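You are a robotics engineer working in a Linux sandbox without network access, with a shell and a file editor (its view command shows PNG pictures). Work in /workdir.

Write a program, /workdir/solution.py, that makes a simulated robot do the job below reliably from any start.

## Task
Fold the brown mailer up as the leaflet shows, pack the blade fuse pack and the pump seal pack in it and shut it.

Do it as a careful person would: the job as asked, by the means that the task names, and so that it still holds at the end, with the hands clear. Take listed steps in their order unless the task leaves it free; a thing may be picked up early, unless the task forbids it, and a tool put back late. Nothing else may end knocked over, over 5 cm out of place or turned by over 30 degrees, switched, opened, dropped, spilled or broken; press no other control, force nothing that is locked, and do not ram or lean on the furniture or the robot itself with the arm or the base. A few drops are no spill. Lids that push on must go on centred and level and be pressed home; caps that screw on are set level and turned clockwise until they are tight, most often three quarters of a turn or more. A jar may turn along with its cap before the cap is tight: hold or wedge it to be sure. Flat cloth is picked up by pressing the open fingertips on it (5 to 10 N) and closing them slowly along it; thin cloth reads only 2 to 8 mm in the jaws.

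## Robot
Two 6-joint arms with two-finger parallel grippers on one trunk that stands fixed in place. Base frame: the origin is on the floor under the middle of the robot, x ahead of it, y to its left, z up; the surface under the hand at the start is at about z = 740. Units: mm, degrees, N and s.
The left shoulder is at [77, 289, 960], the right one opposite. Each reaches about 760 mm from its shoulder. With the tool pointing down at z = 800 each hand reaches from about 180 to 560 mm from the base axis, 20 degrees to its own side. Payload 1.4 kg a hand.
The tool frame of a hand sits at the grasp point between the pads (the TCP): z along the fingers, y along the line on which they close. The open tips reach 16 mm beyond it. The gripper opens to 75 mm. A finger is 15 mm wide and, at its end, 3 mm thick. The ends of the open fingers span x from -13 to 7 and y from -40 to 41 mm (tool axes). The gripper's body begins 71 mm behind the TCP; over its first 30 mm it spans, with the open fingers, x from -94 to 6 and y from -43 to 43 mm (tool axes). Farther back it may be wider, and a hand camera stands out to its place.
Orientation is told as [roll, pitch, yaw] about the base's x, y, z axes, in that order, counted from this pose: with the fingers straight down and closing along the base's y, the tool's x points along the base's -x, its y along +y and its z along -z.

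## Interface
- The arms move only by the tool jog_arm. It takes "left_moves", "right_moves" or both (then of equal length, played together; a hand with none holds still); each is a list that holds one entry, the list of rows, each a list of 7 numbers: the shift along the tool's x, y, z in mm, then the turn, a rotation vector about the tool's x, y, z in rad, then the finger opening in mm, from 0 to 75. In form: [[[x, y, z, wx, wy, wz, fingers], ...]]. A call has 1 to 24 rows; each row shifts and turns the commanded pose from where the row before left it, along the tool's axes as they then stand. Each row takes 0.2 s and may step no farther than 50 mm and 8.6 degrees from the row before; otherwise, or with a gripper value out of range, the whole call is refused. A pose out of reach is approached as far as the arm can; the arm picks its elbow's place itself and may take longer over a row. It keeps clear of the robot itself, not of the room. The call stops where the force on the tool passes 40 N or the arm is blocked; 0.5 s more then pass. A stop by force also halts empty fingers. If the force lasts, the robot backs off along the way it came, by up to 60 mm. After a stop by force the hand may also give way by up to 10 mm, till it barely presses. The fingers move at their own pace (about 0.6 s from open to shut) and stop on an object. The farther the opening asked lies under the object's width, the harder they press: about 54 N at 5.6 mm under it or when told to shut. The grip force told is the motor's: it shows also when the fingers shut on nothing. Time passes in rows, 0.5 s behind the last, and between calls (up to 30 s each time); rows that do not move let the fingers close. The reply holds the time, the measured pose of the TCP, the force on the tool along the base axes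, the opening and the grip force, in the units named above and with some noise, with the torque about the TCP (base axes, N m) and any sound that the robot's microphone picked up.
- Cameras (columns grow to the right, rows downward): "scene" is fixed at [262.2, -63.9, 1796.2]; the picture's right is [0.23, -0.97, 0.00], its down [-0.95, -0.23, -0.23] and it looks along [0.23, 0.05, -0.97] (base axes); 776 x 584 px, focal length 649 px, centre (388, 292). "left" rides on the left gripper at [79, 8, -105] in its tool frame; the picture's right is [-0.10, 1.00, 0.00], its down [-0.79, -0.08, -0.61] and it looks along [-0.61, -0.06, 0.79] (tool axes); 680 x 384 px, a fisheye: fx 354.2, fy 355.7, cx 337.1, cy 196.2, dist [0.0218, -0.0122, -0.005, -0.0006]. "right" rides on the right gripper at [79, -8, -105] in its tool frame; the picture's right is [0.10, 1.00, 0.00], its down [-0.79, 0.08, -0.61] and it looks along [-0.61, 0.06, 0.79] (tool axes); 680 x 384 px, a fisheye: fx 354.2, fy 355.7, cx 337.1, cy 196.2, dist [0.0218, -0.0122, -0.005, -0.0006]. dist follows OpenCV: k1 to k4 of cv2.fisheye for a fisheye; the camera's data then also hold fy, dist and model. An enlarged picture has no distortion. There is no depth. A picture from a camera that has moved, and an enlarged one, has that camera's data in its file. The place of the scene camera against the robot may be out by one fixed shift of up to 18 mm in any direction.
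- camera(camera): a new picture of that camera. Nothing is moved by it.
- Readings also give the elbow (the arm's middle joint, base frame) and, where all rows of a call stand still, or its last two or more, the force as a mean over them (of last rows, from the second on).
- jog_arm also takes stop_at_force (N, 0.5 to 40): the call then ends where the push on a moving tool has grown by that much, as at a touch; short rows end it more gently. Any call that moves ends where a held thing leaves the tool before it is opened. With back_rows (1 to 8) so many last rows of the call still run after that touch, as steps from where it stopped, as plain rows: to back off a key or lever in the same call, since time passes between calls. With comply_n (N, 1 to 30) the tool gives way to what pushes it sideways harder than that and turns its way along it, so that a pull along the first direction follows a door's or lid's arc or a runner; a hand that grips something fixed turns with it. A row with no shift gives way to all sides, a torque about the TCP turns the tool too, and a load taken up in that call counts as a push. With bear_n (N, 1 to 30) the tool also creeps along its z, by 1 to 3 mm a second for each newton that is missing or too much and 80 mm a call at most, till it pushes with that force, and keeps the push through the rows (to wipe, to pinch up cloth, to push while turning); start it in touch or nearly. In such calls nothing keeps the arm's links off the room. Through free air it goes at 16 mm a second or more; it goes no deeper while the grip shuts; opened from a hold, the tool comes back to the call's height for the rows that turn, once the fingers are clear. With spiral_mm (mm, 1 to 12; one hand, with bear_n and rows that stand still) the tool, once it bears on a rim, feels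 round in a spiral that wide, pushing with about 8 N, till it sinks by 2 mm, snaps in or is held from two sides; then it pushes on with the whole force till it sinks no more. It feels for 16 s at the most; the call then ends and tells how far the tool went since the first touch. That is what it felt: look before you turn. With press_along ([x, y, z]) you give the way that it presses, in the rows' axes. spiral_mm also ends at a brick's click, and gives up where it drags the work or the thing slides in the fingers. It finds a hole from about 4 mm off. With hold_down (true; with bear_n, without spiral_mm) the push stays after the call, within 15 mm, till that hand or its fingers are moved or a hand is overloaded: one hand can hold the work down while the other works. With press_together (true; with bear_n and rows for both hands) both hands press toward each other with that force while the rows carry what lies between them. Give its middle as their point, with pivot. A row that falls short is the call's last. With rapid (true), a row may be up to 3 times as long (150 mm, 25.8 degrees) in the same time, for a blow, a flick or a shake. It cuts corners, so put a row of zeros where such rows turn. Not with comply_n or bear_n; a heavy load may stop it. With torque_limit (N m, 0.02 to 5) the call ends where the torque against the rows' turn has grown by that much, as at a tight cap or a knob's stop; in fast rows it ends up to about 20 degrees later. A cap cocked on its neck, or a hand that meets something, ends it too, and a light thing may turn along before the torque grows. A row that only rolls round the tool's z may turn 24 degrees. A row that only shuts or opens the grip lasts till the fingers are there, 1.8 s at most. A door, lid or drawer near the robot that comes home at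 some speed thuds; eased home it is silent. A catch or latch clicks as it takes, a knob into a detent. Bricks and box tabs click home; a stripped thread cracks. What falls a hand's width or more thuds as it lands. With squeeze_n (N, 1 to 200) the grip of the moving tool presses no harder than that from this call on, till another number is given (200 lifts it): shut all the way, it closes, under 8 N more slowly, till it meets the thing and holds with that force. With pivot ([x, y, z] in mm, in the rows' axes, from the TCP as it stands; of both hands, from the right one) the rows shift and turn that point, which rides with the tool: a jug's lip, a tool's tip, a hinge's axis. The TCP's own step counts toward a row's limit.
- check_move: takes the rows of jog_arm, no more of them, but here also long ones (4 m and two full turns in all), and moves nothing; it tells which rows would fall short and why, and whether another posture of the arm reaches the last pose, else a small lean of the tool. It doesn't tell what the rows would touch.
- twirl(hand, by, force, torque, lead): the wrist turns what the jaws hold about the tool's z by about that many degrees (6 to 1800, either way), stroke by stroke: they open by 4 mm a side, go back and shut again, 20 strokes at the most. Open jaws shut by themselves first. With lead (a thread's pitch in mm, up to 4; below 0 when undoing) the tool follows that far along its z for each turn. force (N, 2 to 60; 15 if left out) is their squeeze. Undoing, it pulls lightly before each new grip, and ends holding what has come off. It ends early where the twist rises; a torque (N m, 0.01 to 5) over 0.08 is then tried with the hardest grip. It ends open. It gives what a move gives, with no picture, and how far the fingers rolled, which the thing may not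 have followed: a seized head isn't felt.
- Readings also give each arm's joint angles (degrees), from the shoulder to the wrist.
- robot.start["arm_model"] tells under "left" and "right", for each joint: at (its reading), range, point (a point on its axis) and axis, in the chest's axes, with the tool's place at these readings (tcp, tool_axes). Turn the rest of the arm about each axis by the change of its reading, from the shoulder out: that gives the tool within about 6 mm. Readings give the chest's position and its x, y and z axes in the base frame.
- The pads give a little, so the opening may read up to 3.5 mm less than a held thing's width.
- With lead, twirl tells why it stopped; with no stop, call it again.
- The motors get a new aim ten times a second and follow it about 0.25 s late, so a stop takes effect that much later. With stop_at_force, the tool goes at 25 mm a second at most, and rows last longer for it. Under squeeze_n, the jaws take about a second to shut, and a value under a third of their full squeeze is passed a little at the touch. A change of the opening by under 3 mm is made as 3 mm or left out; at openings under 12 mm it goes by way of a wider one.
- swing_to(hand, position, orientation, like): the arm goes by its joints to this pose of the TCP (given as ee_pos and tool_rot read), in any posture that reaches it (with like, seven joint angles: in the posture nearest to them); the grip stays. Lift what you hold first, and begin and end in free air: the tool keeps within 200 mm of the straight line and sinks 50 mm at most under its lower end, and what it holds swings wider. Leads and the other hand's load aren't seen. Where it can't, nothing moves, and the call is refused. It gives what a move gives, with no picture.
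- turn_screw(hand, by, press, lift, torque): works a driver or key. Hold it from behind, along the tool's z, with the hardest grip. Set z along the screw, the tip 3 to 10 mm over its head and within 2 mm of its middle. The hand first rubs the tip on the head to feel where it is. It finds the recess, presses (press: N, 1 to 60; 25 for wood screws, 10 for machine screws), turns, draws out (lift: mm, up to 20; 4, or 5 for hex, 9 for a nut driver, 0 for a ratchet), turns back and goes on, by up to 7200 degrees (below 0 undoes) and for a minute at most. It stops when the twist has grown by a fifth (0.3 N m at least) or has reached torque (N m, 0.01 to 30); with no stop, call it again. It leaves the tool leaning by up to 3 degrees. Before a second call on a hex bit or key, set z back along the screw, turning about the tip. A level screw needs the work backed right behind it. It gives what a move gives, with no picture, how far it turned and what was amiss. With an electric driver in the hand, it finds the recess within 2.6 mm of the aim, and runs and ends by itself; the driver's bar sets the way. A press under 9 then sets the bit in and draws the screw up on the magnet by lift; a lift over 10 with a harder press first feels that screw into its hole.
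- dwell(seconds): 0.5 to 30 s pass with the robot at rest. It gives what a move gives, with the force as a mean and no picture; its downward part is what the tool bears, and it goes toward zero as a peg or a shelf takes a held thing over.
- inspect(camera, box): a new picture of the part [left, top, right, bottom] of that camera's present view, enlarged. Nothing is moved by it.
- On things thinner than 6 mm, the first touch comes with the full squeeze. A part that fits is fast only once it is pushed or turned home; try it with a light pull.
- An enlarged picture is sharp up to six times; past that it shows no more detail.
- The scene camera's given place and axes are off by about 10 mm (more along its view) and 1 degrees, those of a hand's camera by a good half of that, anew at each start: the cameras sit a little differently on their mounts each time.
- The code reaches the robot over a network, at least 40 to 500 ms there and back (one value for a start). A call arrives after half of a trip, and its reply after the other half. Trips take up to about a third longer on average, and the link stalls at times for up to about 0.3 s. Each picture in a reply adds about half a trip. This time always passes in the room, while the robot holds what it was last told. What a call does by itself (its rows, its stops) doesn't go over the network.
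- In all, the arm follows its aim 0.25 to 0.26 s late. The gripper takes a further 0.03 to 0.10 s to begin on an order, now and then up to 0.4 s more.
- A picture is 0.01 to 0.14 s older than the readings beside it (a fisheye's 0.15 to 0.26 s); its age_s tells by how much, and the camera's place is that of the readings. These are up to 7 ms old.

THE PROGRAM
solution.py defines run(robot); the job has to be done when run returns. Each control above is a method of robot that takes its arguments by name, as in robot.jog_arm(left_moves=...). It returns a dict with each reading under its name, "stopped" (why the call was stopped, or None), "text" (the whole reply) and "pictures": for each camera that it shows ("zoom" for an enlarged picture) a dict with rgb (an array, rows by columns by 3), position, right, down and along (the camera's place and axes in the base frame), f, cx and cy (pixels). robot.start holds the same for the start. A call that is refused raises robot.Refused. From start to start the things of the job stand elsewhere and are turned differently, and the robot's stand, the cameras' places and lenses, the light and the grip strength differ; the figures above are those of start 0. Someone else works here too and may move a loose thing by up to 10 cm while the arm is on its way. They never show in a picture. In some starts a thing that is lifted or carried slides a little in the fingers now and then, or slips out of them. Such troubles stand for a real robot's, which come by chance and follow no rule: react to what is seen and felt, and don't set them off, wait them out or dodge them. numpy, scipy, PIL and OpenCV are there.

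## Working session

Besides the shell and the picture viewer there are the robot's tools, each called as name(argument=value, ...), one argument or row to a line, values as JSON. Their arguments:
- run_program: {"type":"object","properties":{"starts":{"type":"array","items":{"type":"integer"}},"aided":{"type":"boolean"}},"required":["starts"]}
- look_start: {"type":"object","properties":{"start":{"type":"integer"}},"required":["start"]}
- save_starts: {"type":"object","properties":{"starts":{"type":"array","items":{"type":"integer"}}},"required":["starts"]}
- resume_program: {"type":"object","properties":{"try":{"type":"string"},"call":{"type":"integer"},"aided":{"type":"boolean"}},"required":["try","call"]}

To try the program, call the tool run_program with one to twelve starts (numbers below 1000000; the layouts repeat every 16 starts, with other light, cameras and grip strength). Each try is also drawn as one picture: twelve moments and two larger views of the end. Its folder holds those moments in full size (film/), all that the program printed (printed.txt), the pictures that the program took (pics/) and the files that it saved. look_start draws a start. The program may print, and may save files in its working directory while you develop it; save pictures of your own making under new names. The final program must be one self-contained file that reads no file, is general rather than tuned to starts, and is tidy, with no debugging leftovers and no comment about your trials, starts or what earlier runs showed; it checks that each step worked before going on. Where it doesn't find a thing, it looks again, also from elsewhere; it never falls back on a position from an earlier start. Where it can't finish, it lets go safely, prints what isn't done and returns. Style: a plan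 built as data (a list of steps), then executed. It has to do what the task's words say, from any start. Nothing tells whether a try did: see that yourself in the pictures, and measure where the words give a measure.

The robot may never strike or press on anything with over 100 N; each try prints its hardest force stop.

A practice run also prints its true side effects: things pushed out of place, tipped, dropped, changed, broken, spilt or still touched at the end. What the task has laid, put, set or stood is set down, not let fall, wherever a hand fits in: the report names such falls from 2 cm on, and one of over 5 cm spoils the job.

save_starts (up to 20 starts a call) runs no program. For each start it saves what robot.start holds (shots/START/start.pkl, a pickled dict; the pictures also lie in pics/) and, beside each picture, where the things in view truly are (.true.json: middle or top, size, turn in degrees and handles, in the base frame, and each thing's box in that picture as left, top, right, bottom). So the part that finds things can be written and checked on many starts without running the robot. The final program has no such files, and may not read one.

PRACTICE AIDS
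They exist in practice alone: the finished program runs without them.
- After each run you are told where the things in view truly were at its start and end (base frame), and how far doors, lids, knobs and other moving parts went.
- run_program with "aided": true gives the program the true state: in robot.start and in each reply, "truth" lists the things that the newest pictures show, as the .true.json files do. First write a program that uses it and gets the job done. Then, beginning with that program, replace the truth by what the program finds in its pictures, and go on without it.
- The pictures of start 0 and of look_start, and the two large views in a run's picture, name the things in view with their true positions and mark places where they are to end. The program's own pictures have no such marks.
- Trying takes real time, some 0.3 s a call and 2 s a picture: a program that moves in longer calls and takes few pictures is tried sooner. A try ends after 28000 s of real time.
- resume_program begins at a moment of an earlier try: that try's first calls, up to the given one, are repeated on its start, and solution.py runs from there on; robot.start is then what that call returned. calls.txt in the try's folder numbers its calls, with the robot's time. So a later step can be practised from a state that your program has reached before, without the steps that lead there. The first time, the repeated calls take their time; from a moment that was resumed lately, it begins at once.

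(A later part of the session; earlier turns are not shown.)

run_program(
  starts=[23,19,22,26,31,32,36,37,40,43,45,46],
  aided=true,
)

```text
start 23: the program ran to its end; ended at 960 s after 518 calls; force stops 0; side effects: spares box on the floor; picture: runs/084_start23/film.png
truly, at the start (base frame, mm): brown mailer middle [473.0, -67.0, 741.0], turned -80.0 degrees; blade fuse pack middle [517.0, 267.0, 749.0], turned -96.0 degrees; brown mailer inside top [477.0, -67.0, 743.0], turned -80.0 degrees; pump seal pack middle [526.0, -492.0, 749.0], turned -83.0 degrees; brown mailer right front ear middle [410.0, -201.0, 741.0], turned to -0.0 degrees (shut 90.0, open 0.0); brown mailer right wall top middle [503.0, -230.0, 741.0], turned to 0.0 degrees (shut 90.0, open 0.0); brown mailer right outer wall middle [497.0, -195.0, 741.0], turned to -0.0 degrees (shut 90.0, open 0.0); brown mailer right inner wall middle [509.0, -263.0, 741.0], turned to 0.0 degrees (shut 90.0, open 0.0); brown mailer front wall middle [387.0, -83.0, 741.0], turned to 0.0 degrees (shut 90.0, open 0.0); brown mailer right back ear middle [580.0, -170.0, 741.0], turned to 0.0 degrees (shut 90.0, open 0.0); brown mailer left front ear middle [366.0, 35.0, 741.0], turned to -0.0 degrees (shut 90.0, open 0.0); brown mailer back wall middle [560.0, -51.0, 741.0], turned to -0.0 degrees (shut 90.0, open 0.0); brown mailer left outer wall middle [450.0, 60.0, 741.0], turned to -0.0 degrees (shut 90.0, open 0.0); brown mailer right lid wing middle [665.0, -144.0, 741.0], turned to 0.0 degrees (shut 90.0, open 0.0); brown mailer left wall top middle [444.0, 95.0, 741.0], turned to 0.0 degrees (shut 90.0, open 0.0); brown mailer left inner wall middle [437.0, 128.0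, 741.0], turned to 0.0 degrees (shut 90.0, open 0.0)
truly, at the end (base frame, mm): brown mailer middle [243.0, -282.0, 58.0], turned -98.0 degrees; blade fuse pack middle [391.0, 26.0, 749.0], turned -177.0 degrees; pump seal pack middle [526.0, -492.0, 749.0], turned -83.0 degrees
truly, parts that move: brown mailer right front ear turns from 90 (shut) to 0 (open) degrees: -0 at the start, -11.1 to 150.9 on the way, 89.5 at the end; brown mailer right wall top turns from 90 (shut) to 0 (open) degrees: 0 at the start, -0.3 to 89.5 on the way, 88.6 at the end; brown mailer right outer wall turns from 90 (shut) to 0 (open) degrees: -0 at the start, -0 to 90.4 on the way, 89.6 at the end; brown mailer right inner wall turns from 90 (shut) to 0 (open) degrees: 0 at the start, 0 to 116.9 on the way, 90.7 at the end; brown mailer front wall turns from 90 (shut) to 0 (open) degrees: 0 at the start, -1.2 to 141.7 on the way, 90.7 at the end; brown mailer right back ear turns from 90 (shut) to 0 (open) degrees: 0 at the start, -8 to 145.1 on the way, 89.5 at the end; brown mailer left front ear turns from 90 (shut) to 0 (open) degrees: -0 at the start, -11.1 to 156.1 on the way, 89.5 at the end; brown mailer back wall turns from 90 (shut) to 0 (open) degrees: -0 at the start, -0 to 97.8 on the way, 90.6 at the end
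  >>#500 heard: thud
   #508 BAD 390,-16,-89 d147,266,9 tilt90 q8/57 v3
   #513 BAD 390,-16,-89 d147,266,9 tilt90 q0/139 v5
   #518 BAD 390,-16,-89 d147,266,9 tilt90 q0/292 v7
Stopped: the mailer does not look as it should.
FAILED 25 pack the blade fuse pack call 518 | ['', '', '']
steps 0 0 3 3 4 6 7 8 10 9 12 11 14 13 16 15 18 19 20 21 22 23 24 25  t=959

start 19: the program ran to its end; ended at 1203 s after 630 calls; force stops 0; side effects: none; picture: runs/084_start19/film.png
truly, at the start (base frame, mm): brown mailer middle [467.0, -24.0, 741.0], turned -118.0 degrees; blade fuse pack middle [490.0, 350.0, 749.0], turned 86.0 degrees; brown mailer inside top [471.0, -26.0, 743.0], turned -118.0 degrees; pump seal pack middle [501.0, -398.0, 749.0], turned -61.0 degrees; brown mailer right front ear middle [335.0, -90.0, 741.0], turned to -0.0 degrees (shut 90.0, open 0.0); brown mailer left front ear middle [446.0, 123.0, 741.0], turned to -0.0 degrees (shut 90.0, open 0.0); brown mailer front wall middle [390.0, 17.0, 741.0], turned to 0.0 degrees (shut 90.0, open 0.0); brown mailer right wall top middle [391.0, -170.0, 741.0], turned to 0.0 degrees (shut 90.0, open 0.0); brown mailer right outer wall middle [407.0, -139.0, 741.0], turned to -0.0 degrees (shut 90.0, open 0.0); brown mailer right inner wall middle [375.0, -200.0, 741.0], turned to 0.0 degrees (shut 90.0, open 0.0); brown mailer left outer wall middle [528.0, 91.0, 741.0], turned to -0.0 degrees (shut 90.0, open 0.0); brown mailer right back ear middle [488.0, -170.0, 741.0], turned to 0.0 degrees (shut 90.0, open 0.0); brown mailer left wall top middle [544.0, 122.0, 741.0], turned to 0.0 degrees (shut 90.0, open 0.0); brown mailer left inner wall middle [560.0, 153.0, 741.0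], turned to 0.0 degrees (shut 90.0, open 0.0); brown mailer back wall middle [546.0, -65.0, 741.0], turned to -0.0 degrees (shut 90.0, open 0.0); brown mailer right lid wing middle [571.0, -203.0, 741.0], turned to 0.0 degrees (shut 90.0, open 0.0)
truly, at the end (base frame, mm): brown mailer middle [368.0, -14.0, 741.0], turned -91.0 degrees; brown mailer right wall top middle [367.0, -109.0, 805.0], turned to 87.7 degrees (shut 90.0, open 0.0); brown mailer right front ear middle [335.0, -109.0, 772.0], turned to 89.5 degrees (shut 90.0, open 0.0); brown mailer right outer wall middle [367.0, -113.0, 773.0], turned to 89.6 degrees (shut 90.0, open 0.0); brown mailer right inner wall middle [367.0, -105.0, 774.0], turned to 91.6 degrees (shut 90.0, open 0.0); brown mailer right lid wing middle [368.0, -99.0, 779.0], turned to 94.4 degrees (shut 90.0, open 0.0); brown mailer left wall top middle [369.0, 81.0, 805.0], turned to 88.6 degrees (shut 90.0, open 0.0); brown mailer left front ear middle [338.0, 81.0, 772.0], turned to 89.5 degrees (shut 90.0, open 0.0); brown mailer left outer wall middle [369.0, 84.0, 773.0], turned to 89.6 degrees (shut 90.0, open 0.0); brown mailer left inner wall middle [369.0, 77.0, 774.0], turned to 90.8 degrees (shut 90.0, open 0.0); brown mailer left lid wing middle [370.0, 71.0, 779.0], turned to 93.8 degrees (shut 90.0, open 0.0); brown mailer lid middle [368.0, -14.0, 802.0], turned to 91.2 degrees (shut 90.0, open 0.0)
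truly, parts that move: brown mailer right front ear turns from 90 (shut) to 0 (open) degrees: -0 at the start, -10.9 to 149.7 on the way, 89.5 at the end; brown mailer left front ear turns from 90 (shut) to 0 (open) degrees: -0 at the start, -10.9 to 153.5 on the way, 89.5 at the end; brown mailer front wall turns from 90 (shut) to 0 (open) degrees: 0 at the start, 0 to 141.6 on the way, 89.2 at the end; brown mailer right wall top turns from 90 (shut) to 0 (open) degrees: 0 at the start, -0.3 to 88.8 on the way, 87.7 at the end; brown mailer right outer wall turns from 90 (shut) to 0 (open) degrees: -0 at the start, -0 to 90.4 on the way, 89.6 at the end; brown mailer right inner wall turns from 90 (shut) to 0 (open) degrees: 0 at the start, 0 to 113.8 on the way, 91.6 at the end; brown mailer left outer wall turns from 90 (shut) to 0 (open) degrees: -0 at the start, -0.3 to 90.4 on the way, 89.6 at the end; brown mailer right back ear turns from 90 (shut) to 0 (open) degrees: 0 at the start, -8.1 to 153.7 on the way, 89.5 at the end
steps 0 3 3 3 3 4 6 7 8 10 9 12 11 14 13 16 15 18 19 20 22 23 24 25 26 27 28 29 30 31 32 33 DONE t=1203

start 22: the program ran to its end; ended at 1297 s after 635 calls; force stops 0; side effects: none; picture: runs/084_start22/film.png
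truly, at the start (base frame, mm): brown mailer middle [321.0, -76.0, 741.0], turned -93.0 degrees; blade fuse pack middle [345.0, 234.0, 749.0], turned 136.0 degrees; brown mailer inside top [325.0, -76.0, 743.0], turned -93.0 degrees; pump seal pack middle [405.0, -422.0, 749.0], turned -58.0 degrees; brown mailer left front ear middle [242.0, 48.0, 741.0], turned to -0.0 degrees (shut 90.0, open 0.0); brown mailer left outer wall middle [329.0, 54.0, 741.0], turned to -0.0 degrees (shut 90.0, open 0.0); brown mailer left wall top middle [331.0, 88.0, 741.0], turned to 0.0 degrees (shut 90.0, open 0.0); brown mailer right outer wall middle [314.0, -206.0, 741.0], turned to -0.0 degrees (shut 90.0, open 0.0); brown mailer front wall middle [234.0, -71.0, 741.0], turned to 0.0 degrees (shut 90.0, open 0.0); brown mailer left inner wall middle [333.0, 123.0, 741.0], turned to 0.0 degrees (shut 90.0, open 0.0); brown mailer right wall top middle [312.0, -241.0, 741.0], turned to 0.0 degrees (shut 90.0, open 0.0); brown mailer right inner wall middle [310.0, -275.0, 741.0], turned to 0.0 degrees (shut 90.0, open 0.0); brown mailer right back ear middle [401.0, -201.0, 741.0], turned to 0.0 degrees (shut 90.0, open 0.0); brown mailer left back ear middle [415.0, 39.0, 741.0], turned to 0.0 degrees (shut 90.0, open 0.0); brown mailer right front ear middle [228.0, -191.0, 741.0], turned to -0.0 degrees (shut 90.0, open 0.0); brown mailer back wall middle [410.0, -81.0, 741.0], turned to -0.0 degrees (shut 90.0, open 0.0)
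truly, at the end (base frame, mm): brown mailer middle [363.0, -2.0, 741.0], turned -94.0 degrees; brown mailer right wall top middle [356.0, -96.0, 805.0], turned to 87.6 degrees (shut 90.0, open 0.0); brown mailer left wall top middle [371.0, 93.0, 805.0], turned to 88.5 degrees (shut 90.0, open 0.0); brown mailer left front ear middle [339.0, 96.0, 772.0], turned to 89.5 degrees (shut 90.0, open 0.0); brown mailer right outer wall middle [356.0, -100.0, 773.0], turned to 89.6 degrees (shut 90.0, open 0.0); brown mailer right front ear middle [324.0, -94.0, 772.0], turned to 89.5 degrees (shut 90.0, open 0.0); brown mailer left outer wall middle [371.0, 97.0, 773.0], turned to 89.6 degrees (shut 90.0, open 0.0); brown mailer right inner wall middle [356.0, -93.0, 774.0], turned to 91.7 degrees (shut 90.0, open 0.0); brown mailer right lid wing middle [358.0, -87.0, 779.0], turned to 93.1 degrees (shut 90.0, open 0.0); brown mailer left inner wall middle [370.0, 90.0, 774.0], turned to 90.8 degrees (shut 90.0, open 0.0); brown mailer left lid wing middle [371.0, 84.0, 779.0], turned to 93.7 degrees (shut 90.0, open 0.0)
truly, parts that move: brown mailer left front ear turns from 90 (shut) to 0 (open) degrees: -0 at the start, -11.1 to 152.8 on the way, 89.5 at the end; brown mailer left outer wall turns from 90 (shut) to 0 (open) degrees: -0 at the start, -0.3 to 90.4 on the way, 89.6 at the end; brown mailer left wall top turns from 90 (shut) to 0 (open) degrees: 0 at the start, -0.3 to 98.4 on the way, 88.5 at the end; brown mailer right outer wall turns from 90 (shut) to 0 (open) degrees: -0 at the start, -0 to 90.5 on the way, 89.6 at the end; brown mailer front wall turns from 90 (shut) to 0 (open) degrees: 0 at the start, 0 to 141.7 on the way, 89.3 at the end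; brown mailer left inner wall turns from 90 (shut) to 0 (open) degrees: 0 at the start, 0 to 107.5 on the way, 90.8 at the end; brown mailer right wall top turns from 90 (shut) to 0 (open) degrees: 0 at the start, -0.3 to 88.6 on the way, 87.6 at the end; brown mailer right inner wall turns from 90 (shut) to 0 (open) degrees: 0 at the start, -0.1 to 111 on the way, 91.7 at the end
steps 0 1 3 3 4 6 7 8 10 9 12 11 14 13 16 15 18 19 20 22 23 24 25 26 27 28 29 30 31 32 33 DONE t=1297

start 26: the program ran to its end; ended at 1194 s after 644 calls; force stops 0; side effects: none; picture: runs/084_start26/film.png
truly, at the start (base frame, mm): brown mailer middle [333.0, -35.0, 741.0], turned -104.0 degrees; blade fuse pack middle [376.0, 289.0, 749.0], turned -100.0 degrees; brown mailer inside top [337.0, -36.0, 743.0], turned -104.0 degrees; pump seal pack middle [348.0, -417.0, 749.0], turned -102.0 degrees; brown mailer left front ear middle [279.0, 103.0, 741.0], turned to -0.0 degrees (shut 90.0, open 0.0); brown mailer left outer wall middle [365.0, 91.0, 741.0], turned to -0.0 degrees (shut 90.0, open 0.0); brown mailer left wall top middle [374.0, 125.0, 741.0], turned to 0.0 degrees (shut 90.0, open 0.0); brown mailer left inner wall middle [382.0, 158.0, 741.0], turned to 0.0 degrees (shut 90.0, open 0.0); brown mailer right inner wall middle [285.0, -228.0, 741.0], turned to 0.0 degrees (shut 90.0, open 0.0); brown mailer right wall top middle [293.0, -195.0, 741.0], turned to 0.0 degrees (shut 90.0, open 0.0); brown mailer right back ear middle [388.0, -172.0, 741.0], turned to 0.0 degrees (shut 90.0, open 0.0); brown mailer right outer wall middle [301.0, -161.0, 741.0], turned to -0.0 degrees (shut 90.0, open 0.0); brown mailer right lid wing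 middle [476.0, -184.0, 741.0], turned to 0.0 degrees (shut 90.0, open 0.0); brown mailer front wall middle [248.0, -13.0, 741.0], turned to 0.0 degrees (shut 90.0, open 0.0); brown mailer left back ear middle [447.0, 60.0, 741.0], turned to 0.0 degrees (shut 90.0, open 0.0); brown mailer right front ear middle [220.0, -130.0, 741.0], turned to -0.0 degrees (shut 90.0, open 0.0)
truly, at the end (base frame, mm): brown mailer middle [390.0, 4.0, 741.0], turned -92.0 degrees; brown mailer left wall top middle [393.0, 99.0, 805.0], turned to 88.7 degrees (shut 90.0, open 0.0); brown mailer right wall top middle [387.0, -92.0, 805.0], turned to 89.0 degrees (shut 90.0, open 0.0); brown mailer left front ear middle [361.0, 100.0, 772.0], turned to 89.5 degrees (shut 90.0, open 0.0); brown mailer right front ear middle [355.0, -90.0, 772.0], turned to 89.5 degrees (shut 90.0, open 0.0); brown mailer left outer wall middle [393.0, 102.0, 773.0], turned to 89.6 degrees (shut 90.0, open 0.0); brown mailer right outer wall middle [387.0, -95.0, 773.0], turned to 89.6 degrees (shut 90.0, open 0.0); brown mailer left inner wall middle [393.0, 95.0, 774.0], turned to 90.6 degrees (shut 90.0, open 0.0); brown mailer right inner wall middle [387.0, -88.0, 774.0], turned to 90.4 degrees (shut 90.0, open 0.0); brown mailer left lid wing middle [394.0, 89.0, 779.0], turned to 92.9 degrees (shut 90.0, open 0.0); brown mailer right lid wing middle [388.0, -82.0, 779.0], turned to 94.4 degrees (shut 90.0, open 0.0)
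truly, parts that move: brown mailer left front ear turns from 90 (shut) to 0 (open) degrees: -0 at the start, -12.1 to 150.4 on the way, 89.5 at the end; brown mailer left outer wall turns from 90 (shut) to 0 (open) degrees: -0 at the start, -0.3 to 90.4 on the way, 89.6 at the end; brown mailer left wall top turns from 90 (shut) to 0 (open) degrees: 0 at the start, -0.3 to 99 on the way, 88.7 at the end; brown mailer left inner wall turns from 90 (shut) to 0 (open) degrees: 0 at the start, 0 to 111.3 on the way, 90.6 at the end; brown mailer right inner wall turns from 90 (shut) to 0 (open) degrees: 0 at the start, 0 to 108.3 on the way, 90.4 at the end; brown mailer right wall top turns from 90 (shut) to 0 (open) degrees: 0 at the start, -0.3 to 89.7 on the way, 89 at the end; brown mailer right back ear turns from 90 (shut) to 0 (open) degrees: 0 at the start, -8.3 to 149.2 on the way, 89.5 at the end; brown mailer right outer wall turns from 90 (shut) to 0 (open) degrees: -0 at the start, -0 to 90.4 on the way, 89.6 at the end
steps 0 1 3 3 3 4 6 7 8 10 9 12 11 14 13 16 15 18 19 20 22 23 24 25 26 27 28 29 30 31 32 33 DONE t=1194

start 31: the program ran to its end; ended at 1201 s after 638 calls; force stops 0; side effects: none; picture: runs/084_start31/film.png
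truly, at the start (base frame, mm): brown mailer middle [413.0, -31.0, 741.0], turned -127.0 degrees; blade fuse pack middle [449.0, 235.0, 749.0], turned 35.0 degrees; brown mailer inside top [416.0, -34.0, 743.0], turned -127.0 degrees; pump seal pack middle [409.0, -378.0, 749.0], turned -65.0 degrees; brown mailer right wall top middle [314.0, -163.0, 741.0], turned to 0.0 degrees (shut 90.0, open 0.0); brown mailer right inner wall middle [293.0, -190.0, 741.0], turned to 0.0 degrees (shut 90.0, open 0.0); brown mailer right outer wall middle [335.0, -135.0, 741.0], turned to -0.0 degrees (shut 90.0, open 0.0); brown mailer right back ear middle [410.0, -179.0, 741.0], turned to 0.0 degrees (shut 90.0, open 0.0); brown mailer right front ear middle [272.0, -75.0, 741.0], turned to -0.0 degrees (shut 90.0, open 0.0); brown mailer right lid wing middle [486.0, -225.0, 741.0], turned to 0.0 degrees (shut 90.0, open 0.0); brown mailer back wall middle [483.0, -84.0, 741.0], turned to -0.0 degrees (shut 90.0, open 0.0); brown mailer front wall middle [343.0, 22.0, 741.0], turned to 0.0 degrees (shut 90.0, open 0.0); brown mailer lid middle [552.0, -137.0, 741.0], turned to -0.0 degrees (shut 90.0, open 0.0); brown mailer tuck flap middle [618.0, -186.0, 741.0], turned to -0.0 degrees (shut 90.0, open 0.0); brown mailer left back ear middle [555.0, 12.0, 741.0], turned to 0.0 degrees (shut 90.0, open 0.0); brown mailer left outer wall middle [492.0, 72.0, 741.0], turned to -0.0 degrees (shut 90.0, open 0.0)
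truly, at the end (base frame, mm): brown mailer middle [366.0, -13.0, 741.0], turned -94.0 degrees; brown mailer right wall top middle [360.0, -108.0, 805.0], turned to 88.3 degrees (shut 90.0, open 0.0); brown mailer right front ear middle [328.0, -106.0, 772.0], turned to 89.5 degrees (shut 90.0, open 0.0); brown mailer right outer wall middle [360.0, -111.0, 773.0], turned to 89.6 degrees (shut 90.0, open 0.0); brown mailer left wall top middle [372.0, 82.0, 805.0], turned to 89.0 degrees (shut 90.0, open 0.0); brown mailer right inner wall middle [360.0, -104.0, 774.0], turned to 91.0 degrees (shut 90.0, open 0.0); brown mailer left front ear middle [340.0, 84.0, 772.0], turned to 89.5 degrees (shut 90.0, open 0.0); brown mailer right lid wing middle [361.0, -98.0, 779.0], turned to 93.7 degrees (shut 90.0, open 0.0); brown mailer left outer wall middle [372.0, 86.0, 773.0], turned to 89.6 degrees (shut 90.0, open 0.0); brown mailer left inner wall middle [371.0, 78.0, 774.0], turned to 90.3 degrees (shut 90.0, open 0.0); brown mailer left lid wing middle [372.0, 73.0, 779.0], turned to 93.0 degrees (shut 90.0, open 0.0)
truly, parts that move: brown mailer right wall top turns from 90 (shut) to 0 (open) degrees: 0 at the start, -0.3 to 88.9 on the way, 88.3 at the end; brown mailer right inner wall turns from 90 (shut) to 0 (open) degrees: 0 at the start, 0 to 112.7 on the way, 91 at the end; brown mailer right outer wall turns from 90 (shut) to 0 (open) degrees: -0 at the start, -0 to 90.4 on the way, 89.6 at the end; brown mailer right back ear turns from 90 (shut) to 0 (open) degrees: 0 at the start, -7.8 to 148.4 on the way, 89.5 at the end; brown mailer right front ear turns from 90 (shut) to 0 (open) degrees: -0 at the start, -11.8 to 152.9 on the way, 89.5 at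 the end; brown mailer right lid wing turns from 90 (shut) to 0 (open) degrees: 0 at the start, -0.1 to 156.5 on the way, 93.7 at the end; brown mailer back wall turns from 90 (shut) to 0 (open) degrees: -0 at the start, -0 to 98.1 on the way, 91.2 at the end; brown mailer front wall turns from 90 (shut) to 0 (open) degrees: 0 at the start, 0 to 142 on the way, 89.2 at the end
steps 0 1 3 3 3 4 6 7 8 10 9 12 11 14 13 16 15 18 19 20 22 23 24 25 26 27 28 29 30 31 32 33 DONE t=1201

start 32: the program ran to its end; ended at 1401 s after 629 calls; force stops 0; side effects: none; picture: runs/084_start32/film.png
truly, at the start (base frame, mm): brown mailer middle [402.0, -40.0, 741.0], turned -125.0 degrees; blade fuse pack middle [432.0, 349.0, 749.0], turned -57.0 degrees; brown mailer inside top [405.0, -42.0, 743.0], turned -125.0 degrees; pump seal pack middle [456.0, -374.0, 749.0], turned -93.0 degrees; brown mailer front wall middle [330.0, 11.0, 741.0], turned to 0.0 degrees (shut 90.0, open 0.0); brown mailer left front ear middle [400.0, 108.0, 741.0], turned to -0.0 degrees (shut 90.0, open 0.0); brown mailer left outer wall middle [476.0, 67.0, 741.0], turned to -0.0 degrees (shut 90.0, open 0.0); brown mailer left wall top middle [497.0, 95.0, 741.0], turned to 0.0 degrees (shut 90.0, open 0.0); brown mailer right front ear middle [262.0, -88.0, 741.0], turned to -0.0 degrees (shut 90.0, open 0.0); brown mailer left inner wall middle [516.0, 123.0, 741.0], turned to 0.0 degrees (shut 90.0, open 0.0); brown mailer right outer wall middle [327.0, -146.0, 741.0], turned to -0.0 degrees (shut 90.0, open 0.0); brown mailer back wall middle [474.0, -90.0, 741.0], turned to -0.0 degrees (shut 90.0, open 0.0); brown mailer left back ear middle [541.0, 8.0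, 741.0], turned to 0.0 degrees (shut 90.0, open 0.0); brown mailer right wall top middle [307.0, -174.0, 741.0], turned to 0.0 degrees (shut 90.0, open 0.0); brown mailer right back ear middle [403.0, -188.0, 741.0], turned to 0.0 degrees (shut 90.0, open 0.0); brown mailer right inner wall middle [287.0, -202.0, 741.0], turned to 0.0 degrees (shut 90.0, open 0.0)
truly, at the end (base frame, mm): brown mailer middle [367.0, -4.0, 741.0], turned -92.0 degrees; brown mailer right wall top middle [363.0, -99.0, 805.0], turned to 88.1 degrees (shut 90.0, open 0.0); brown mailer right outer wall middle [363.0, -103.0, 773.0], turned to 89.6 degrees (shut 90.0, open 0.0); brown mailer right inner wall middle [363.0, -96.0, 774.0], turned to 91.3 degrees (shut 90.0, open 0.0); brown mailer right lid wing middle [365.0, -89.0, 779.0], turned to 94.3 degrees (shut 90.0, open 0.0); brown mailer left wall top middle [370.0, 91.0, 805.0], turned to 89.7 degrees (shut 90.0, open 0.0); brown mailer left outer wall middle [370.0, 94.0, 773.0], turned to 89.6 degrees (shut 90.0, open 0.0); brown mailer left lid wing middle [371.0, 81.0, 779.0], turned to 94.7 degrees (shut 90.0, open 0.0); brown mailer lid middle [367.0, -4.0, 802.0], turned to 91.5 degrees (shut 90.0, open 0.0)
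truly, parts that move: brown mailer front wall turns from 90 (shut) to 0 (open) degrees: 0 at the start, 0 to 142.2 on the way, 89.4 at the end; brown mailer left front ear turns from 90 (shut) to 0 (open) degrees: -0 at the start, -12.2 to 149.7 on the way, 89.5 at the end; brown mailer left outer wall turns from 90 (shut) to 0 (open) degrees: -0 at the start, -0.2 to 90.4 on the way, 89.6 at the end; brown mailer left wall top turns from 90 (shut) to 0 (open) degrees: 0 at the start, -0.4 to 98.9 on the way, 89.7 at the end; brown mailer right front ear turns from 90 (shut) to 0 (open) degrees: -0 at the start, -12.2 to 148.8 on the way, 89.5 at the end; brown mailer left inner wall turns from 90 (shut) to 0 (open) degrees: 0 at the start, 0 to 106.8 on the way, 89.6 at the end; brown mailer right outer wall turns from 90 (shut) to 0 (open) degrees: -0 at the start, -0 to 90.5 on the way, 89.6 at the end; brown mailer back wall turns from 90 (shut) to 0 (open) degrees: -0 at the start, -0 to 97.7 on the way, 90.9 at the end
steps 0 3 3 3 3 4 6 7 8 10 9 12 11 14 13 16 15 18 19 20 22 23 24 25 26 27 28 29 30 31 32 33 DONE t=1401

start 36: the program ran to its end; ended at 1217 s after 659 calls; force stops 0; side effects: none; picture: runs/084_start36/film.png
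truly, at the start (base frame, mm): brown mailer middle [360.0, -90.0, 741.0], turned -75.0 degrees; blade fuse pack middle [350.0, 284.0, 749.0], turned -24.0 degrees; brown mailer inside top [363.0, -89.0, 743.0], turned -75.0 degrees; pump seal pack middle [403.0, -410.0, 749.0], turned -88.0 degrees; brown mailer left front ear middle [245.0, 4.0, 741.0], turned to -0.0 degrees (shut 90.0, open 0.0); brown mailer right front ear middle [307.0, -228.0, 741.0], turned to -0.0 degrees (shut 90.0, open 0.0); brown mailer right outer wall middle [393.0, -215.0, 741.0], turned to -0.0 degrees (shut 90.0, open 0.0); brown mailer left wall top middle [317.0, 69.0, 741.0], turned to 0.0 degrees (shut 90.0, open 0.0); brown mailer left outer wall middle [326.0, 36.0, 741.0], turned to -0.0 degrees (shut 90.0, open 0.0); brown mailer left inner wall middle [308.0, 103.0, 741.0], turned to 0.0 degrees (shut 90.0, open 0.0); brown mailer right wall top middle [402.0, -249.0, 741.0], turned to 0.0 degrees (shut 90.0, open 0.0); brown mailer front wall middle [275.0, -112.0, 741.0], turned to 0.0 degrees (shut 90.0, open 0.0); brown mailer right inner wall middle [411.0, -282.0, 741.0], turned to 0.0 degrees (shut 90.0, open 0.0); brown mailer right back ear middle [474.0, -183.0, 741.0], turned to 0.0 degrees (shut 90.0, open 0.0); brown mailer left back ear middle [412.0, 48.0, 741.0], turned to 0.0 degrees (shut 90.0, open 0.0); brown mailer back wall middle [445.0, -67.0, 741.0], turned to -0.0 degrees (shut 90.0, open 0.0)
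truly, at the end (base frame, mm): brown mailer middle [374.0, 1.0, 741.0], turned -91.0 degrees; brown mailer left wall top middle [376.0, 96.0, 805.0], turned to 88.9 degrees (shut 90.0, open 0.0); brown mailer right wall top middle [372.0, -94.0, 805.0], turned to 88.3 degrees (shut 90.0, open 0.0); brown mailer left front ear middle [344.0, 97.0, 772.0], turned to 89.5 degrees (shut 90.0, open 0.0); brown mailer right front ear middle [340.0, -93.0, 772.0], turned to 89.5 degrees (shut 90.0, open 0.0); brown mailer left outer wall middle [376.0, 100.0, 773.0], turned to 89.6 degrees (shut 90.0, open 0.0); brown mailer right outer wall middle [371.0, -98.0, 773.0], turned to 89.6 degrees (shut 90.0, open 0.0); brown mailer left inner wall middle [376.0, 92.0, 774.0], turned to 90.5 degrees (shut 90.0, open 0.0); brown mailer right inner wall middle [372.0, -90.0, 774.0], turned to 91.0 degrees (shut 90.0, open 0.0); brown mailer left lid wing middle [377.0, 87.0, 779.0], turned to 93.2 degrees (shut 90.0, open 0.0); brown mailer right lid wing middle [373.0, -84.0, 779.0], turned to 95.0 degrees (shut 90.0, open 0.0)
truly, parts that move: brown mailer left front ear turns from 90 (shut) to 0 (open) degrees: -0 at the start, -11 to 152.1 on the way, 89.5 at the end; brown mailer right front ear turns from 90 (shut) to 0 (open) degrees: -0 at the start, -11 to 154.2 on the way, 89.5 at the end; brown mailer right outer wall turns from 90 (shut) to 0 (open) degrees: -0 at the start, -0 to 90.4 on the way, 89.6 at the end; brown mailer left wall top turns from 90 (shut) to 0 (open) degrees: 0 at the start, -0.3 to 99 on the way, 88.9 at the end; brown mailer left outer wall turns from 90 (shut) to 0 (open) degrees: -0 at the start, -0.3 to 90.4 on the way, 89.6 at the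 end; brown mailer left inner wall turns from 90 (shut) to 0 (open) degrees: 0 at the start, 0 to 112.7 on the way, 90.5 at the end; brown mailer right wall top turns from 90 (shut) to 0 (open) degrees: 0 at the start, -0.3 to 89.3 on the way, 88.3 at the end; brown mailer front wall turns from 90 (shut) to 0 (open) degrees: 0 at the start, 0 to 141.6 on the way, 89.2 at the end
steps 0 1 3 3 3 4 6 7 8 10 9 12 11 14 13 16 15 18 19 20 22 23 21 24 25 26 27 28 29 30 31 32 33 DONE t=1217

start 37: the program ran to its end; ended at 1302 s after 677 calls; force stops 0; side effects: none; picture: runs/084_start37/film.png
truly, at the start (base frame, mm): brown mailer middle [414.0, -7.0, 741.0], turned -112.0 degrees; blade fuse pack middle [478.0, 349.0, 749.0], turned -58.0 degrees; brown mailer inside top [417.0, -9.0, 743.0], turned -112.0 degrees; pump seal pack middle [449.0, -270.0, 749.0], turned -82.0 degrees; brown mailer right front ear middle [288.0, -86.0, 741.0], turned to -0.0 degrees (shut 90.0, open 0.0); brown mailer right outer wall middle [365.0, -128.0, 741.0], turned to -0.0 degrees (shut 90.0, open 0.0); brown mailer right wall top middle [352.0, -160.0, 741.0], turned to 0.0 degrees (shut 90.0, open 0.0); brown mailer front wall middle [332.0, 25.0, 741.0], turned to 0.0 degrees (shut 90.0, open 0.0); brown mailer right inner wall middle [339.0, -192.0, 741.0], turned to 0.0 degrees (shut 90.0, open 0.0); brown mailer right back ear middle [449.0, -151.0, 741.0], turned to 0.0 degrees (shut 90.0, open 0.0); brown mailer back wall middle [495.0, -40.0, 741.0], turned to -0.0 degrees (shut 90.0, open 0.0); brown mailer left front ear middle [378.0, 136.0, 741.0], turned to -0.0 degrees (shut 90.0, open 0.0); brown mailer left outer wall middle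 [462.0, 113.0, 741.0], turned to -0.0 degrees (shut 90.0, open 0.0); brown mailer right lid wing middle [534.0, -175.0, 741.0], turned to 0.0 degrees (shut 90.0, open 0.0); brown mailer left wall top middle [475.0, 145.0, 741.0], turned to 0.0 degrees (shut 90.0, open 0.0); brown mailer lid middle [575.0, -73.0, 741.0], turned to -0.0 degrees (shut 90.0, open 0.0)
truly, at the end (base frame, mm): brown mailer right wall top middle [360.0, -96.0, 805.0], turned to 88.1 degrees (shut 90.0, open 0.0); brown mailer right outer wall middle [360.0, -99.0, 773.0], turned to 89.6 degrees (shut 90.0, open 0.0); brown mailer left wall top middle [361.0, 94.0, 805.0], turned to 88.8 degrees (shut 90.0, open 0.0); brown mailer right inner wall middle [360.0, -92.0, 774.0], turned to 91.3 degrees (shut 90.0, open 0.0); brown mailer right lid wing middle [361.0, -87.0, 779.0], turned to 93.4 degrees (shut 90.0, open 0.0); brown mailer left outer wall middle [361.0, 98.0, 773.0], turned to 89.6 degrees (shut 90.0, open 0.0); brown mailer left inner wall middle [361.0, 90.0, 774.0], turned to 90.6 degrees (shut 90.0, open 0.0); brown mailer left lid wing middle [361.0, 84.0, 779.0], turned to 94.4 degrees (shut 90.0, open 0.0)
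truly, parts that move: brown mailer right front ear turns from 90 (shut) to 0 (open) degrees: -0 at the start, -11.4 to 153.7 on the way, 89.5 at the end; brown mailer right outer wall turns from 90 (shut) to 0 (open) degrees: -0 at the start, -0 to 90.4 on the way, 89.6 at the end; brown mailer right wall top turns from 90 (shut) to 0 (open) degrees: 0 at the start, -0.3 to 88.9 on the way, 88.1 at the end; brown mailer front wall turns from 90 (shut) to 0 (open) degrees: 0 at the start, -0.7 to 141.8 on the way, 89.2 at the end; brown mailer right inner wall turns from 90 (shut) to 0 (open) degrees: 0 at the start, 0 to 114.4 on the way, 91.3 at the end; brown mailer right back ear turns from 90 (shut) to 0 (open) degrees: 0 at the start, -7.8 to 159.7 on the way, 89.5 at the end; brown mailer back wall turns from 90 (shut) to 0 (open) degrees: -0 at the start, -0 to 98.6 on the way, 91.2 at the end; brown mailer left front ear turns from 90 (shut) to 0 (open) degrees: -0 at the start, -11.4 to 151.2 on the way, 89.5 at the end
steps 0 2 3 3 3 4 6 7 8 10 9 12 11 14 13 16 15 18 19 20 21 22 23 21 21 21 24 25 26 27 28 29 30 31 32 33 DONE t=1302

start 40: the program ran to its end; ended at 1402 s after 673 calls; force stops 0; side effects: none; picture: runs/084_start40/film.png
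truly, at the start (base frame, mm): brown mailer middle [468.0, 72.0, 741.0], turned -58.0 degrees; blade fuse pack middle [467.0, 336.0, 749.0], turned 96.0 degrees; brown mailer inside top [472.0, 75.0, 743.0], turned -58.0 degrees; pump seal pack middle [496.0, -269.0, 749.0], turned -55.0 degrees; brown mailer right front ear middle [457.0, -75.0, 741.0], turned to -0.0 degrees (shut 90.0, open 0.0); brown mailer front wall middle [394.0, 26.0, 741.0], turned to 0.0 degrees (shut 90.0, open 0.0); brown mailer right outer wall middle [536.0, -38.0, 741.0], turned to -0.0 degrees (shut 90.0, open 0.0); brown mailer left front ear middle [332.0, 129.0, 741.0], turned to -0.0 degrees (shut 90.0, open 0.0); brown mailer right wall top middle [555.0, -68.0, 741.0], turned to 0.0 degrees (shut 90.0, open 0.0); brown mailer right inner wall middle [573.0, -97.0, 741.0], turned to 0.0 degrees (shut 90.0, open 0.0); brown mailer left inner wall middle [364.0, 242.0, 741.0], turned to 0.0 degrees (shut 90.0, open 0.0); brown mailer left outer wall middle [400.0, 183.0, 741.0], turned to -0.0 degrees (shut 90.0, open 0.0); brown mailer right back ear middle [605.0, 16.0, 741.0], turned to 0.0 degrees (shut 90.0, open 0.0); brown mailer back wall middle [543.0, 119.0, 741.0], turned to -0.0 degrees (shut 90.0, open 0.0); brown mailer left wall top middle [382.0, 213.0, 741.0], turned to 0.0 degrees (shut 90.0, open 0.0); brown mailer left back ear middle [479.0, 220.0, 741.0], turned to 0.0 degrees (shut 90.0, open 0.0)
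truly, at the end (base frame, mm): brown mailer middle [376.0, 0.0, 741.0], turned -92.0 degrees; brown mailer left wall top middle [380.0, 95.0, 805.0], turned to 89.5 degrees (shut 90.0, open 0.0); brown mailer right wall top middle [373.0, -95.0, 805.0], turned to 88.2 degrees (shut 90.0, open 0.0); brown mailer left front ear middle [348.0, 96.0, 772.0], turned to 89.5 degrees (shut 90.0, open 0.0); brown mailer left outer wall middle [380.0, 99.0, 773.0], turned to 89.6 degrees (shut 90.0, open 0.0); brown mailer right front ear middle [341.0, -94.0, 772.0], turned to 89.5 degrees (shut 90.0, open 0.0); brown mailer right outer wall middle [373.0, -98.0, 773.0], turned to 89.6 degrees (shut 90.0, open 0.0); brown mailer left inner wall middle [379.0, 92.0, 774.0], turned to 89.9 degrees (shut 90.0, open 0.0); brown mailer left lid wing middle [380.0, 86.0, 779.0], turned to 94.3 degrees (shut 90.0, open 0.0); brown mailer right inner wall middle [373.0, -91.0, 774.0], turned to 91.2 degrees (shut 90.0, open 0.0); brown mailer right lid wing middle [374.0, -85.0, 779.0], turned to 93.6 degrees (shut 90.0, open 0.0)
truly, parts that move: brown mailer right front ear turns from 90 (shut) to 0 (open) degrees: -0 at the start, -11.3 to 149.9 on the way, 89.5 at the end; brown mailer front wall turns from 90 (shut) to 0 (open) degrees: 0 at the start, -0.1 to 141.8 on the way, 89.2 at the end; brown mailer right outer wall turns from 90 (shut) to 0 (open) degrees: -0 at the start, -0 to 90.4 on the way, 89.6 at the end; brown mailer left front ear turns from 90 (shut) to 0 (open) degrees: -0 at the start, -11.3 to 149.5 on the way, 89.5 at the end; brown mailer right wall top turns from 90 (shut) to 0 (open) degrees: 0 at the start, -0.3 to 89.3 on the way, 88.2 at the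 end; brown mailer right inner wall turns from 90 (shut) to 0 (open) degrees: 0 at the start, 0 to 112 on the way, 91.2 at the end; brown mailer left inner wall turns from 90 (shut) to 0 (open) degrees: 0 at the start, 0 to 110.5 on the way, 89.9 at the end; brown mailer left outer wall turns from 90 (shut) to 0 (open) degrees: -0 at the start, -0.3 to 90.4 on the way, 89.6 at the end
steps 0 2 3 3 3 4 6 7 8 10 9 12 11 14 13 16 15 18 19 20 22 23 24 25 25 26 27 28 29 30 31 32 33 DONE t=1402

start 43: the program ran to its end; ended at 1200 s after 651 calls; force stops 0; side effects: none; picture: runs/084_start43/film.png
truly, at the start (base frame, mm): brown mailer middle [297.0, 18.0, 741.0], turned -97.0 degrees; blade fuse pack middle [356.0, 364.0, 749.0], turned -99.0 degrees; brown mailer inside top [301.0, 18.0, 743.0], turned -97.0 degrees; pump seal pack middle [293.0, -334.0, 749.0], turned -81.0 degrees; brown mailer left outer wall middle [313.0, 147.0, 741.0], turned to -0.0 degrees (shut 90.0, open 0.0); brown mailer left wall top middle [317.0, 182.0, 741.0], turned to 0.0 degrees (shut 90.0, open 0.0); brown mailer right outer wall middle [282.0, -111.0, 741.0], turned to -0.0 degrees (shut 90.0, open 0.0); brown mailer right wall top middle [278.0, -146.0, 741.0], turned to 0.0 degrees (shut 90.0, open 0.0); brown mailer left inner wall middle [321.0, 216.0, 741.0], turned to 0.0 degrees (shut 90.0, open 0.0); brown mailer left front ear middle [225.0, 147.0, 741.0], turned to -0.0 degrees (shut 90.0, open 0.0); brown mailer right back ear middle [369.0, -111.0, 741.0], turned to 0.0 degrees (shut 90.0, open 0.0); brown mailer right inner wall middle [274.0, -180.0, 741.0], turned to 0.0 degrees (shut 90.0, open 0.0); brown mailer left back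 ear middle [397.0, 127.0, 741.0], turned to 0.0 degrees (shut 90.0, open 0.0); brown mailer right front ear middle [197.0, -91.0, 741.0], turned to -0.0 degrees (shut 90.0, open 0.0); brown mailer front wall middle [210.0, 28.0, 741.0], turned to 0.0 degrees (shut 90.0, open 0.0); brown mailer back wall middle [385.0, 8.0, 741.0], turned to -0.0 degrees (shut 90.0, open 0.0)
truly, at the end (base frame, mm): brown mailer middle [372.0, -23.0, 741.0], turned -92.0 degrees; brown mailer right wall top middle [369.0, -118.0, 805.0], turned to 86.1 degrees (shut 90.0, open 0.0); brown mailer right front ear middle [338.0, -117.0, 772.0], turned to 89.5 degrees (shut 90.0, open 0.0); brown mailer right outer wall middle [369.0, -122.0, 773.0], turned to 89.6 degrees (shut 90.0, open 0.0); brown mailer right inner wall middle [370.0, -115.0, 774.0], turned to 93.2 degrees (shut 90.0, open 0.0); brown mailer right lid wing middle [371.0, -109.0, 779.0], turned to 93.7 degrees (shut 90.0, open 0.0); brown mailer left wall top middle [375.0, 72.0, 805.0], turned to 89.4 degrees (shut 90.0, open 0.0); brown mailer left front ear middle [343.0, 73.0, 772.0], turned to 89.5 degrees (shut 90.0, open 0.0); brown mailer left outer wall middle [375.0, 75.0, 773.0], turned to 89.6 degrees (shut 90.0, open 0.0); brown mailer left inner wall middle [375.0, 68.0, 774.0], turned to 90.0 degrees (shut 90.0, open 0.0); brown mailer left lid wing middle [375.0, 62.0, 779.0], turned to 93.6 degrees (shut 90.0, open 0.0); brown mailer lid middle [372.0, -23.0, 802.0], turned to 91.2 degrees (shut 90.0, open 0.0); brown mailer front wall middle [315.0, -22.0, 773.0], turned to 89.2 degrees (shut 90.0, open 0.0); brown mailer tuck flap middle [318.0, -22.0, 772.0], turned to 88.4 degrees (shut 90.0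, open 0.0)
truly, parts that move: brown mailer left outer wall turns from 90 (shut) to 0 (open) degrees: -0 at the start, -0.2 to 90.4 on the way, 89.6 at the end; brown mailer left wall top turns from 90 (shut) to 0 (open) degrees: 0 at the start, -0.3 to 99.2 on the way, 89.4 at the end; brown mailer right outer wall turns from 90 (shut) to 0 (open) degrees: -0 at the start, -0 to 90.4 on the way, 89.6 at the end; brown mailer right wall top turns from 90 (shut) to 0 (open) degrees: 0 at the start, -0.3 to 86.9 on the way, 86.1 at the end; brown mailer left inner wall turns from 90 (shut) to 0 (open) degrees: 0 at the start, 0 to 107.5 on the way, 90 at the end; brown mailer left front ear turns from 90 (shut) to 0 (open) degrees: -0 at the start, -11.4 to 152.1 on the way, 89.5 at the end; brown mailer right back ear turns from 90 (shut) to 0 (open) degrees: 0 at the start, -7.5 to 160.5 on the way, 89.5 at the end; brown mailer right inner wall turns from 90 (shut) to 0 (open) degrees: 0 at the start, 0 to 118.1 on the way, 93.2 at the end
steps 0 2 3 3 4 6 7 8 10 9 12 11 14 13 16 15 18 19 20 22 23 21 24 25 26 27 28 29 30 31 32 33 DONE t=1200

start 45: the program ran to its end; ended at 1322 s after 637 calls; force stops 0; side effects: none; picture: runs/084_start45/film.png
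truly, at the start (base frame, mm): brown mailer middle [287.0, -42.0, 741.0], turned -86.0 degrees; blade fuse pack middle [302.0, 243.0, 749.0], turned -10.0 degrees; brown mailer inside top [291.0, -42.0, 743.0], turned -86.0 degrees; pump seal pack middle [314.0, -417.0, 749.0], turned -99.0 degrees; brown mailer left back ear middle [365.0, 84.0, 741.0], turned to 0.0 degrees (shut 90.0, open 0.0); brown mailer left outer wall middle [278.0, 87.0, 741.0], turned to -0.0 degrees (shut 90.0, open 0.0); brown mailer left wall top middle [275.0, 122.0, 741.0], turned to 0.0 degrees (shut 90.0, open 0.0); brown mailer left inner wall middle [273.0, 156.0, 741.0], turned to 0.0 degrees (shut 90.0, open 0.0); brown mailer left lid wing middle [453.0, 80.0, 741.0], turned to 0.0 degrees (shut 90.0, open 0.0); brown mailer left front ear middle [192.0, 71.0, 741.0], turned to -0.0 degrees (shut 90.0, open 0.0); brown mailer back wall middle [375.0, -36.0, 741.0], turned to -0.0 degrees (shut 90.0, open 0.0); brown mailer right outer wall middle [296.0, -172.0, 741.0], turned to -0.0 degrees (shut 90.0, open 0.0); brown mailer right wall top middle [299.0, -207.0, 741.0], turned to 0.0 degrees (shut 90.0, open 0.0); brown mailer right inner wall middle [301.0, -241.0, 741.0], turned to 0.0 degrees (shut 90.0, open 0.0); brown mailer right front ear middle [209.0, -168.0, 741.0], turned to -0.0 degrees (shut 90.0, open 0.0); brown mailer lid middle [461.0, -30.0, 741.0], turned to -0.0 degrees (shut 90.0, open 0.0)
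truly, at the end (base frame, mm): brown mailer middle [379.0, 5.0, 741.0], turned -93.0 degrees; brown mailer right wall top middle [375.0, -90.0, 805.0], turned to 88.1 degrees (shut 90.0, open 0.0); brown mailer left wall top middle [383.0, 100.0, 804.0], turned to 92.5 degrees (shut 90.0, open 0.0); brown mailer left front ear middle [352.0, 102.0, 772.0], turned to 89.5 degrees (shut 90.0, open 0.0); brown mailer right front ear middle [343.0, -89.0, 772.0], turned to 89.5 degrees (shut 90.0, open 0.0); brown mailer right outer wall middle [375.0, -93.0, 773.0], turned to 89.6 degrees (shut 90.0, open 0.0); brown mailer left outer wall middle [384.0, 104.0, 773.0], turned to 89.6 degrees (shut 90.0, open 0.0); brown mailer right inner wall middle [375.0, -86.0, 774.0], turned to 91.2 degrees (shut 90.0, open 0.0); brown mailer left inner wall middle [383.0, 96.0, 773.0], turned to 86.9 degrees (shut 90.0, open 0.0); brown mailer right lid wing middle [376.0, -80.0, 779.0], turned to 95.0 degrees (shut 90.0, open 0.0); brown mailer left lid wing middle [384.0, 91.0, 779.0], turned to 93.4 degrees (shut 90.0, open 0.0)
truly, parts that move: brown mailer left back ear turns from 90 (shut) to 0 (open) degrees: 0 at the start, -7.8 to 150.2 on the way, 89.5 at the end; brown mailer left outer wall turns from 90 (shut) to 0 (open) degrees: -0 at the start, -0.4 to 90.4 on the way, 89.6 at the end; brown mailer left wall top turns from 90 (shut) to 0 (open) degrees: 0 at the start, -0.3 to 99.3 on the way, 92.5 at the end; brown mailer left inner wall turns from 90 (shut) to 0 (open) degrees: 0 at the start, 0 to 109.3 on the way, 86.9 at the end; brown mailer left lid wing turns from 90 (shut) to 0 (open) degrees: 0 at the start, 0 to 156.2 on the way, 93.4 at the end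; brown mailer left front ear turns from 90 (shut) to 0 (open) degrees: -0 at the start, -11.5 to 153.3 on the way, 89.5 at the end; brown mailer back wall turns from 90 (shut) to 0 (open) degrees: -0 at the start, -0 to 98.8 on the way, 91.2 at the end; brown mailer right outer wall turns from 90 (shut) to 0 (open) degrees: -0 at the start, -0 to 90.5 on the way, 89.6 at the end
steps 0 1 3 4 6 7 8 10 9 12 11 14 13 16 15 18 19 20 22 23 21 24 25 26 27 28 29 30 31 32 33 DONE t=1322

start 46: the program ran to its end; ended at 1187 s after 647 calls; force stops 0; side effects: none; picture: runs/084_start46/film.png
truly, at the start (base frame, mm): brown mailer middle [311.0, -129.0, 741.0], turned -95.0 degrees; blade fuse pack middle [353.0, 301.0, 749.0], turned 80.0 degrees; brown mailer inside top [315.0, -129.0, 743.0], turned -95.0 degrees; pump seal pack middle [346.0, -446.0, 749.0], turned -57.0 degrees; brown mailer right inner wall middle [295.0, -327.0, 741.0], turned to 0.0 degrees (shut 90.0, open 0.0); brown mailer right wall top middle [297.0, -293.0, 741.0], turned to 0.0 degrees (shut 90.0, open 0.0); brown mailer left inner wall middle [328.0, 70.0, 741.0], turned to 0.0 degrees (shut 90.0, open 0.0); brown mailer right outer wall middle [300.0, -258.0, 741.0], turned to -0.0 degrees (shut 90.0, open 0.0); brown mailer right front ear middle [215.0, -241.0, 741.0], turned to -0.0 degrees (shut 90.0, open 0.0); brown mailer left wall top middle [325.0, 36.0, 741.0], turned to 0.0 degrees (shut 90.0, open 0.0); brown mailer right back ear middle [387.0, -255.0, 741.0], turned to 0.0 degrees (shut 90.0, open 0.0); brown mailer left outer wall middle [322.0, 1.0, 741.0], turned to -0.0 degrees (shut 90.0, open 0.0); brown mailer left front ear middle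 [235.0, -2.0, 741.0], turned to -0.0 degrees (shut 90.0, open 0.0)
truly, at the end (base frame, mm): brown mailer middle [404.0, 7.0, 741.0], turned -93.0 degrees; brown mailer right wall top middle [398.0, -88.0, 805.0], turned to 88.3 degrees (shut 90.0, open 0.0); brown mailer left wall top middle [410.0, 102.0, 805.0], turned to 88.6 degrees (shut 90.0, open 0.0); brown mailer left front ear middle [378.0, 104.0, 772.0], turned to 89.5 degrees (shut 90.0, open 0.0); brown mailer right front ear middle [366.0, -86.0, 772.0], turned to 89.5 degrees (shut 90.0, open 0.0); brown mailer right outer wall middle [398.0, -91.0, 773.0], turned to 89.6 degrees (shut 90.0, open 0.0); brown mailer left outer wall middle [410.0, 105.0, 773.0], turned to 89.6 degrees (shut 90.0, open 0.0); brown mailer right inner wall middle [398.0, -84.0, 774.0], turned to 91.1 degrees (shut 90.0, open 0.0); brown mailer left inner wall middle [409.0, 98.0, 774.0], turned to 90.7 degrees (shut 90.0, open 0.0); brown mailer right lid wing middle [400.0, -78.0, 779.0], turned to 95.4 degrees (shut 90.0, open 0.0); brown mailer left lid wing middle [410.0, 92.0, 779.0], turned to 94.6 degrees (shut 90.0, open 0.0)
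truly, parts that move: brown mailer right inner wall turns from 90 (shut) to 0 (open) degrees: 0 at the start, 0 to 113.8 on the way, 91.1 at the end; brown mailer right wall top turns from 90 (shut) to 0 (open) degrees: 0 at the start, -0.3 to 89.3 on the way, 88.3 at the end; brown mailer left inner wall turns from 90 (shut) to 0 (open) degrees: 0 at the start, 0 to 109 on the way, 90.7 at the end; brown mailer right outer wall turns from 90 (shut) to 0 (open) degrees: -0 at the start, -0 to 90.5 on the way, 89.6 at the end; brown mailer right front ear turns from 90 (shut) to 0 (open) degrees: -0 at the start, -11.8 to 154.6 on the way, 89.5 at the end; brown mailer left wall top turns from 90 (shut) to 0 (open) degrees: 0 at the start, -0.4 to 99.5 on the way, 88.6 at the end; brown mailer right back ear turns from 90 (shut) to 0 (open) degrees: 0 at the start, -7.5 to 148.2 on the way, 89.5 at the end; brown mailer left outer wall turns from 90 (shut) to 0 (open) degrees: -0 at the start, -0.3 to 90.4 on the way, 89.6 at the end
steps 0 1 3 3 4 6 7 8 10 9 12 11 14 13 16 15 18 19 20 21 22 23 24 25 26 27 28 29 30 31 32 33 DONE t=1187
```

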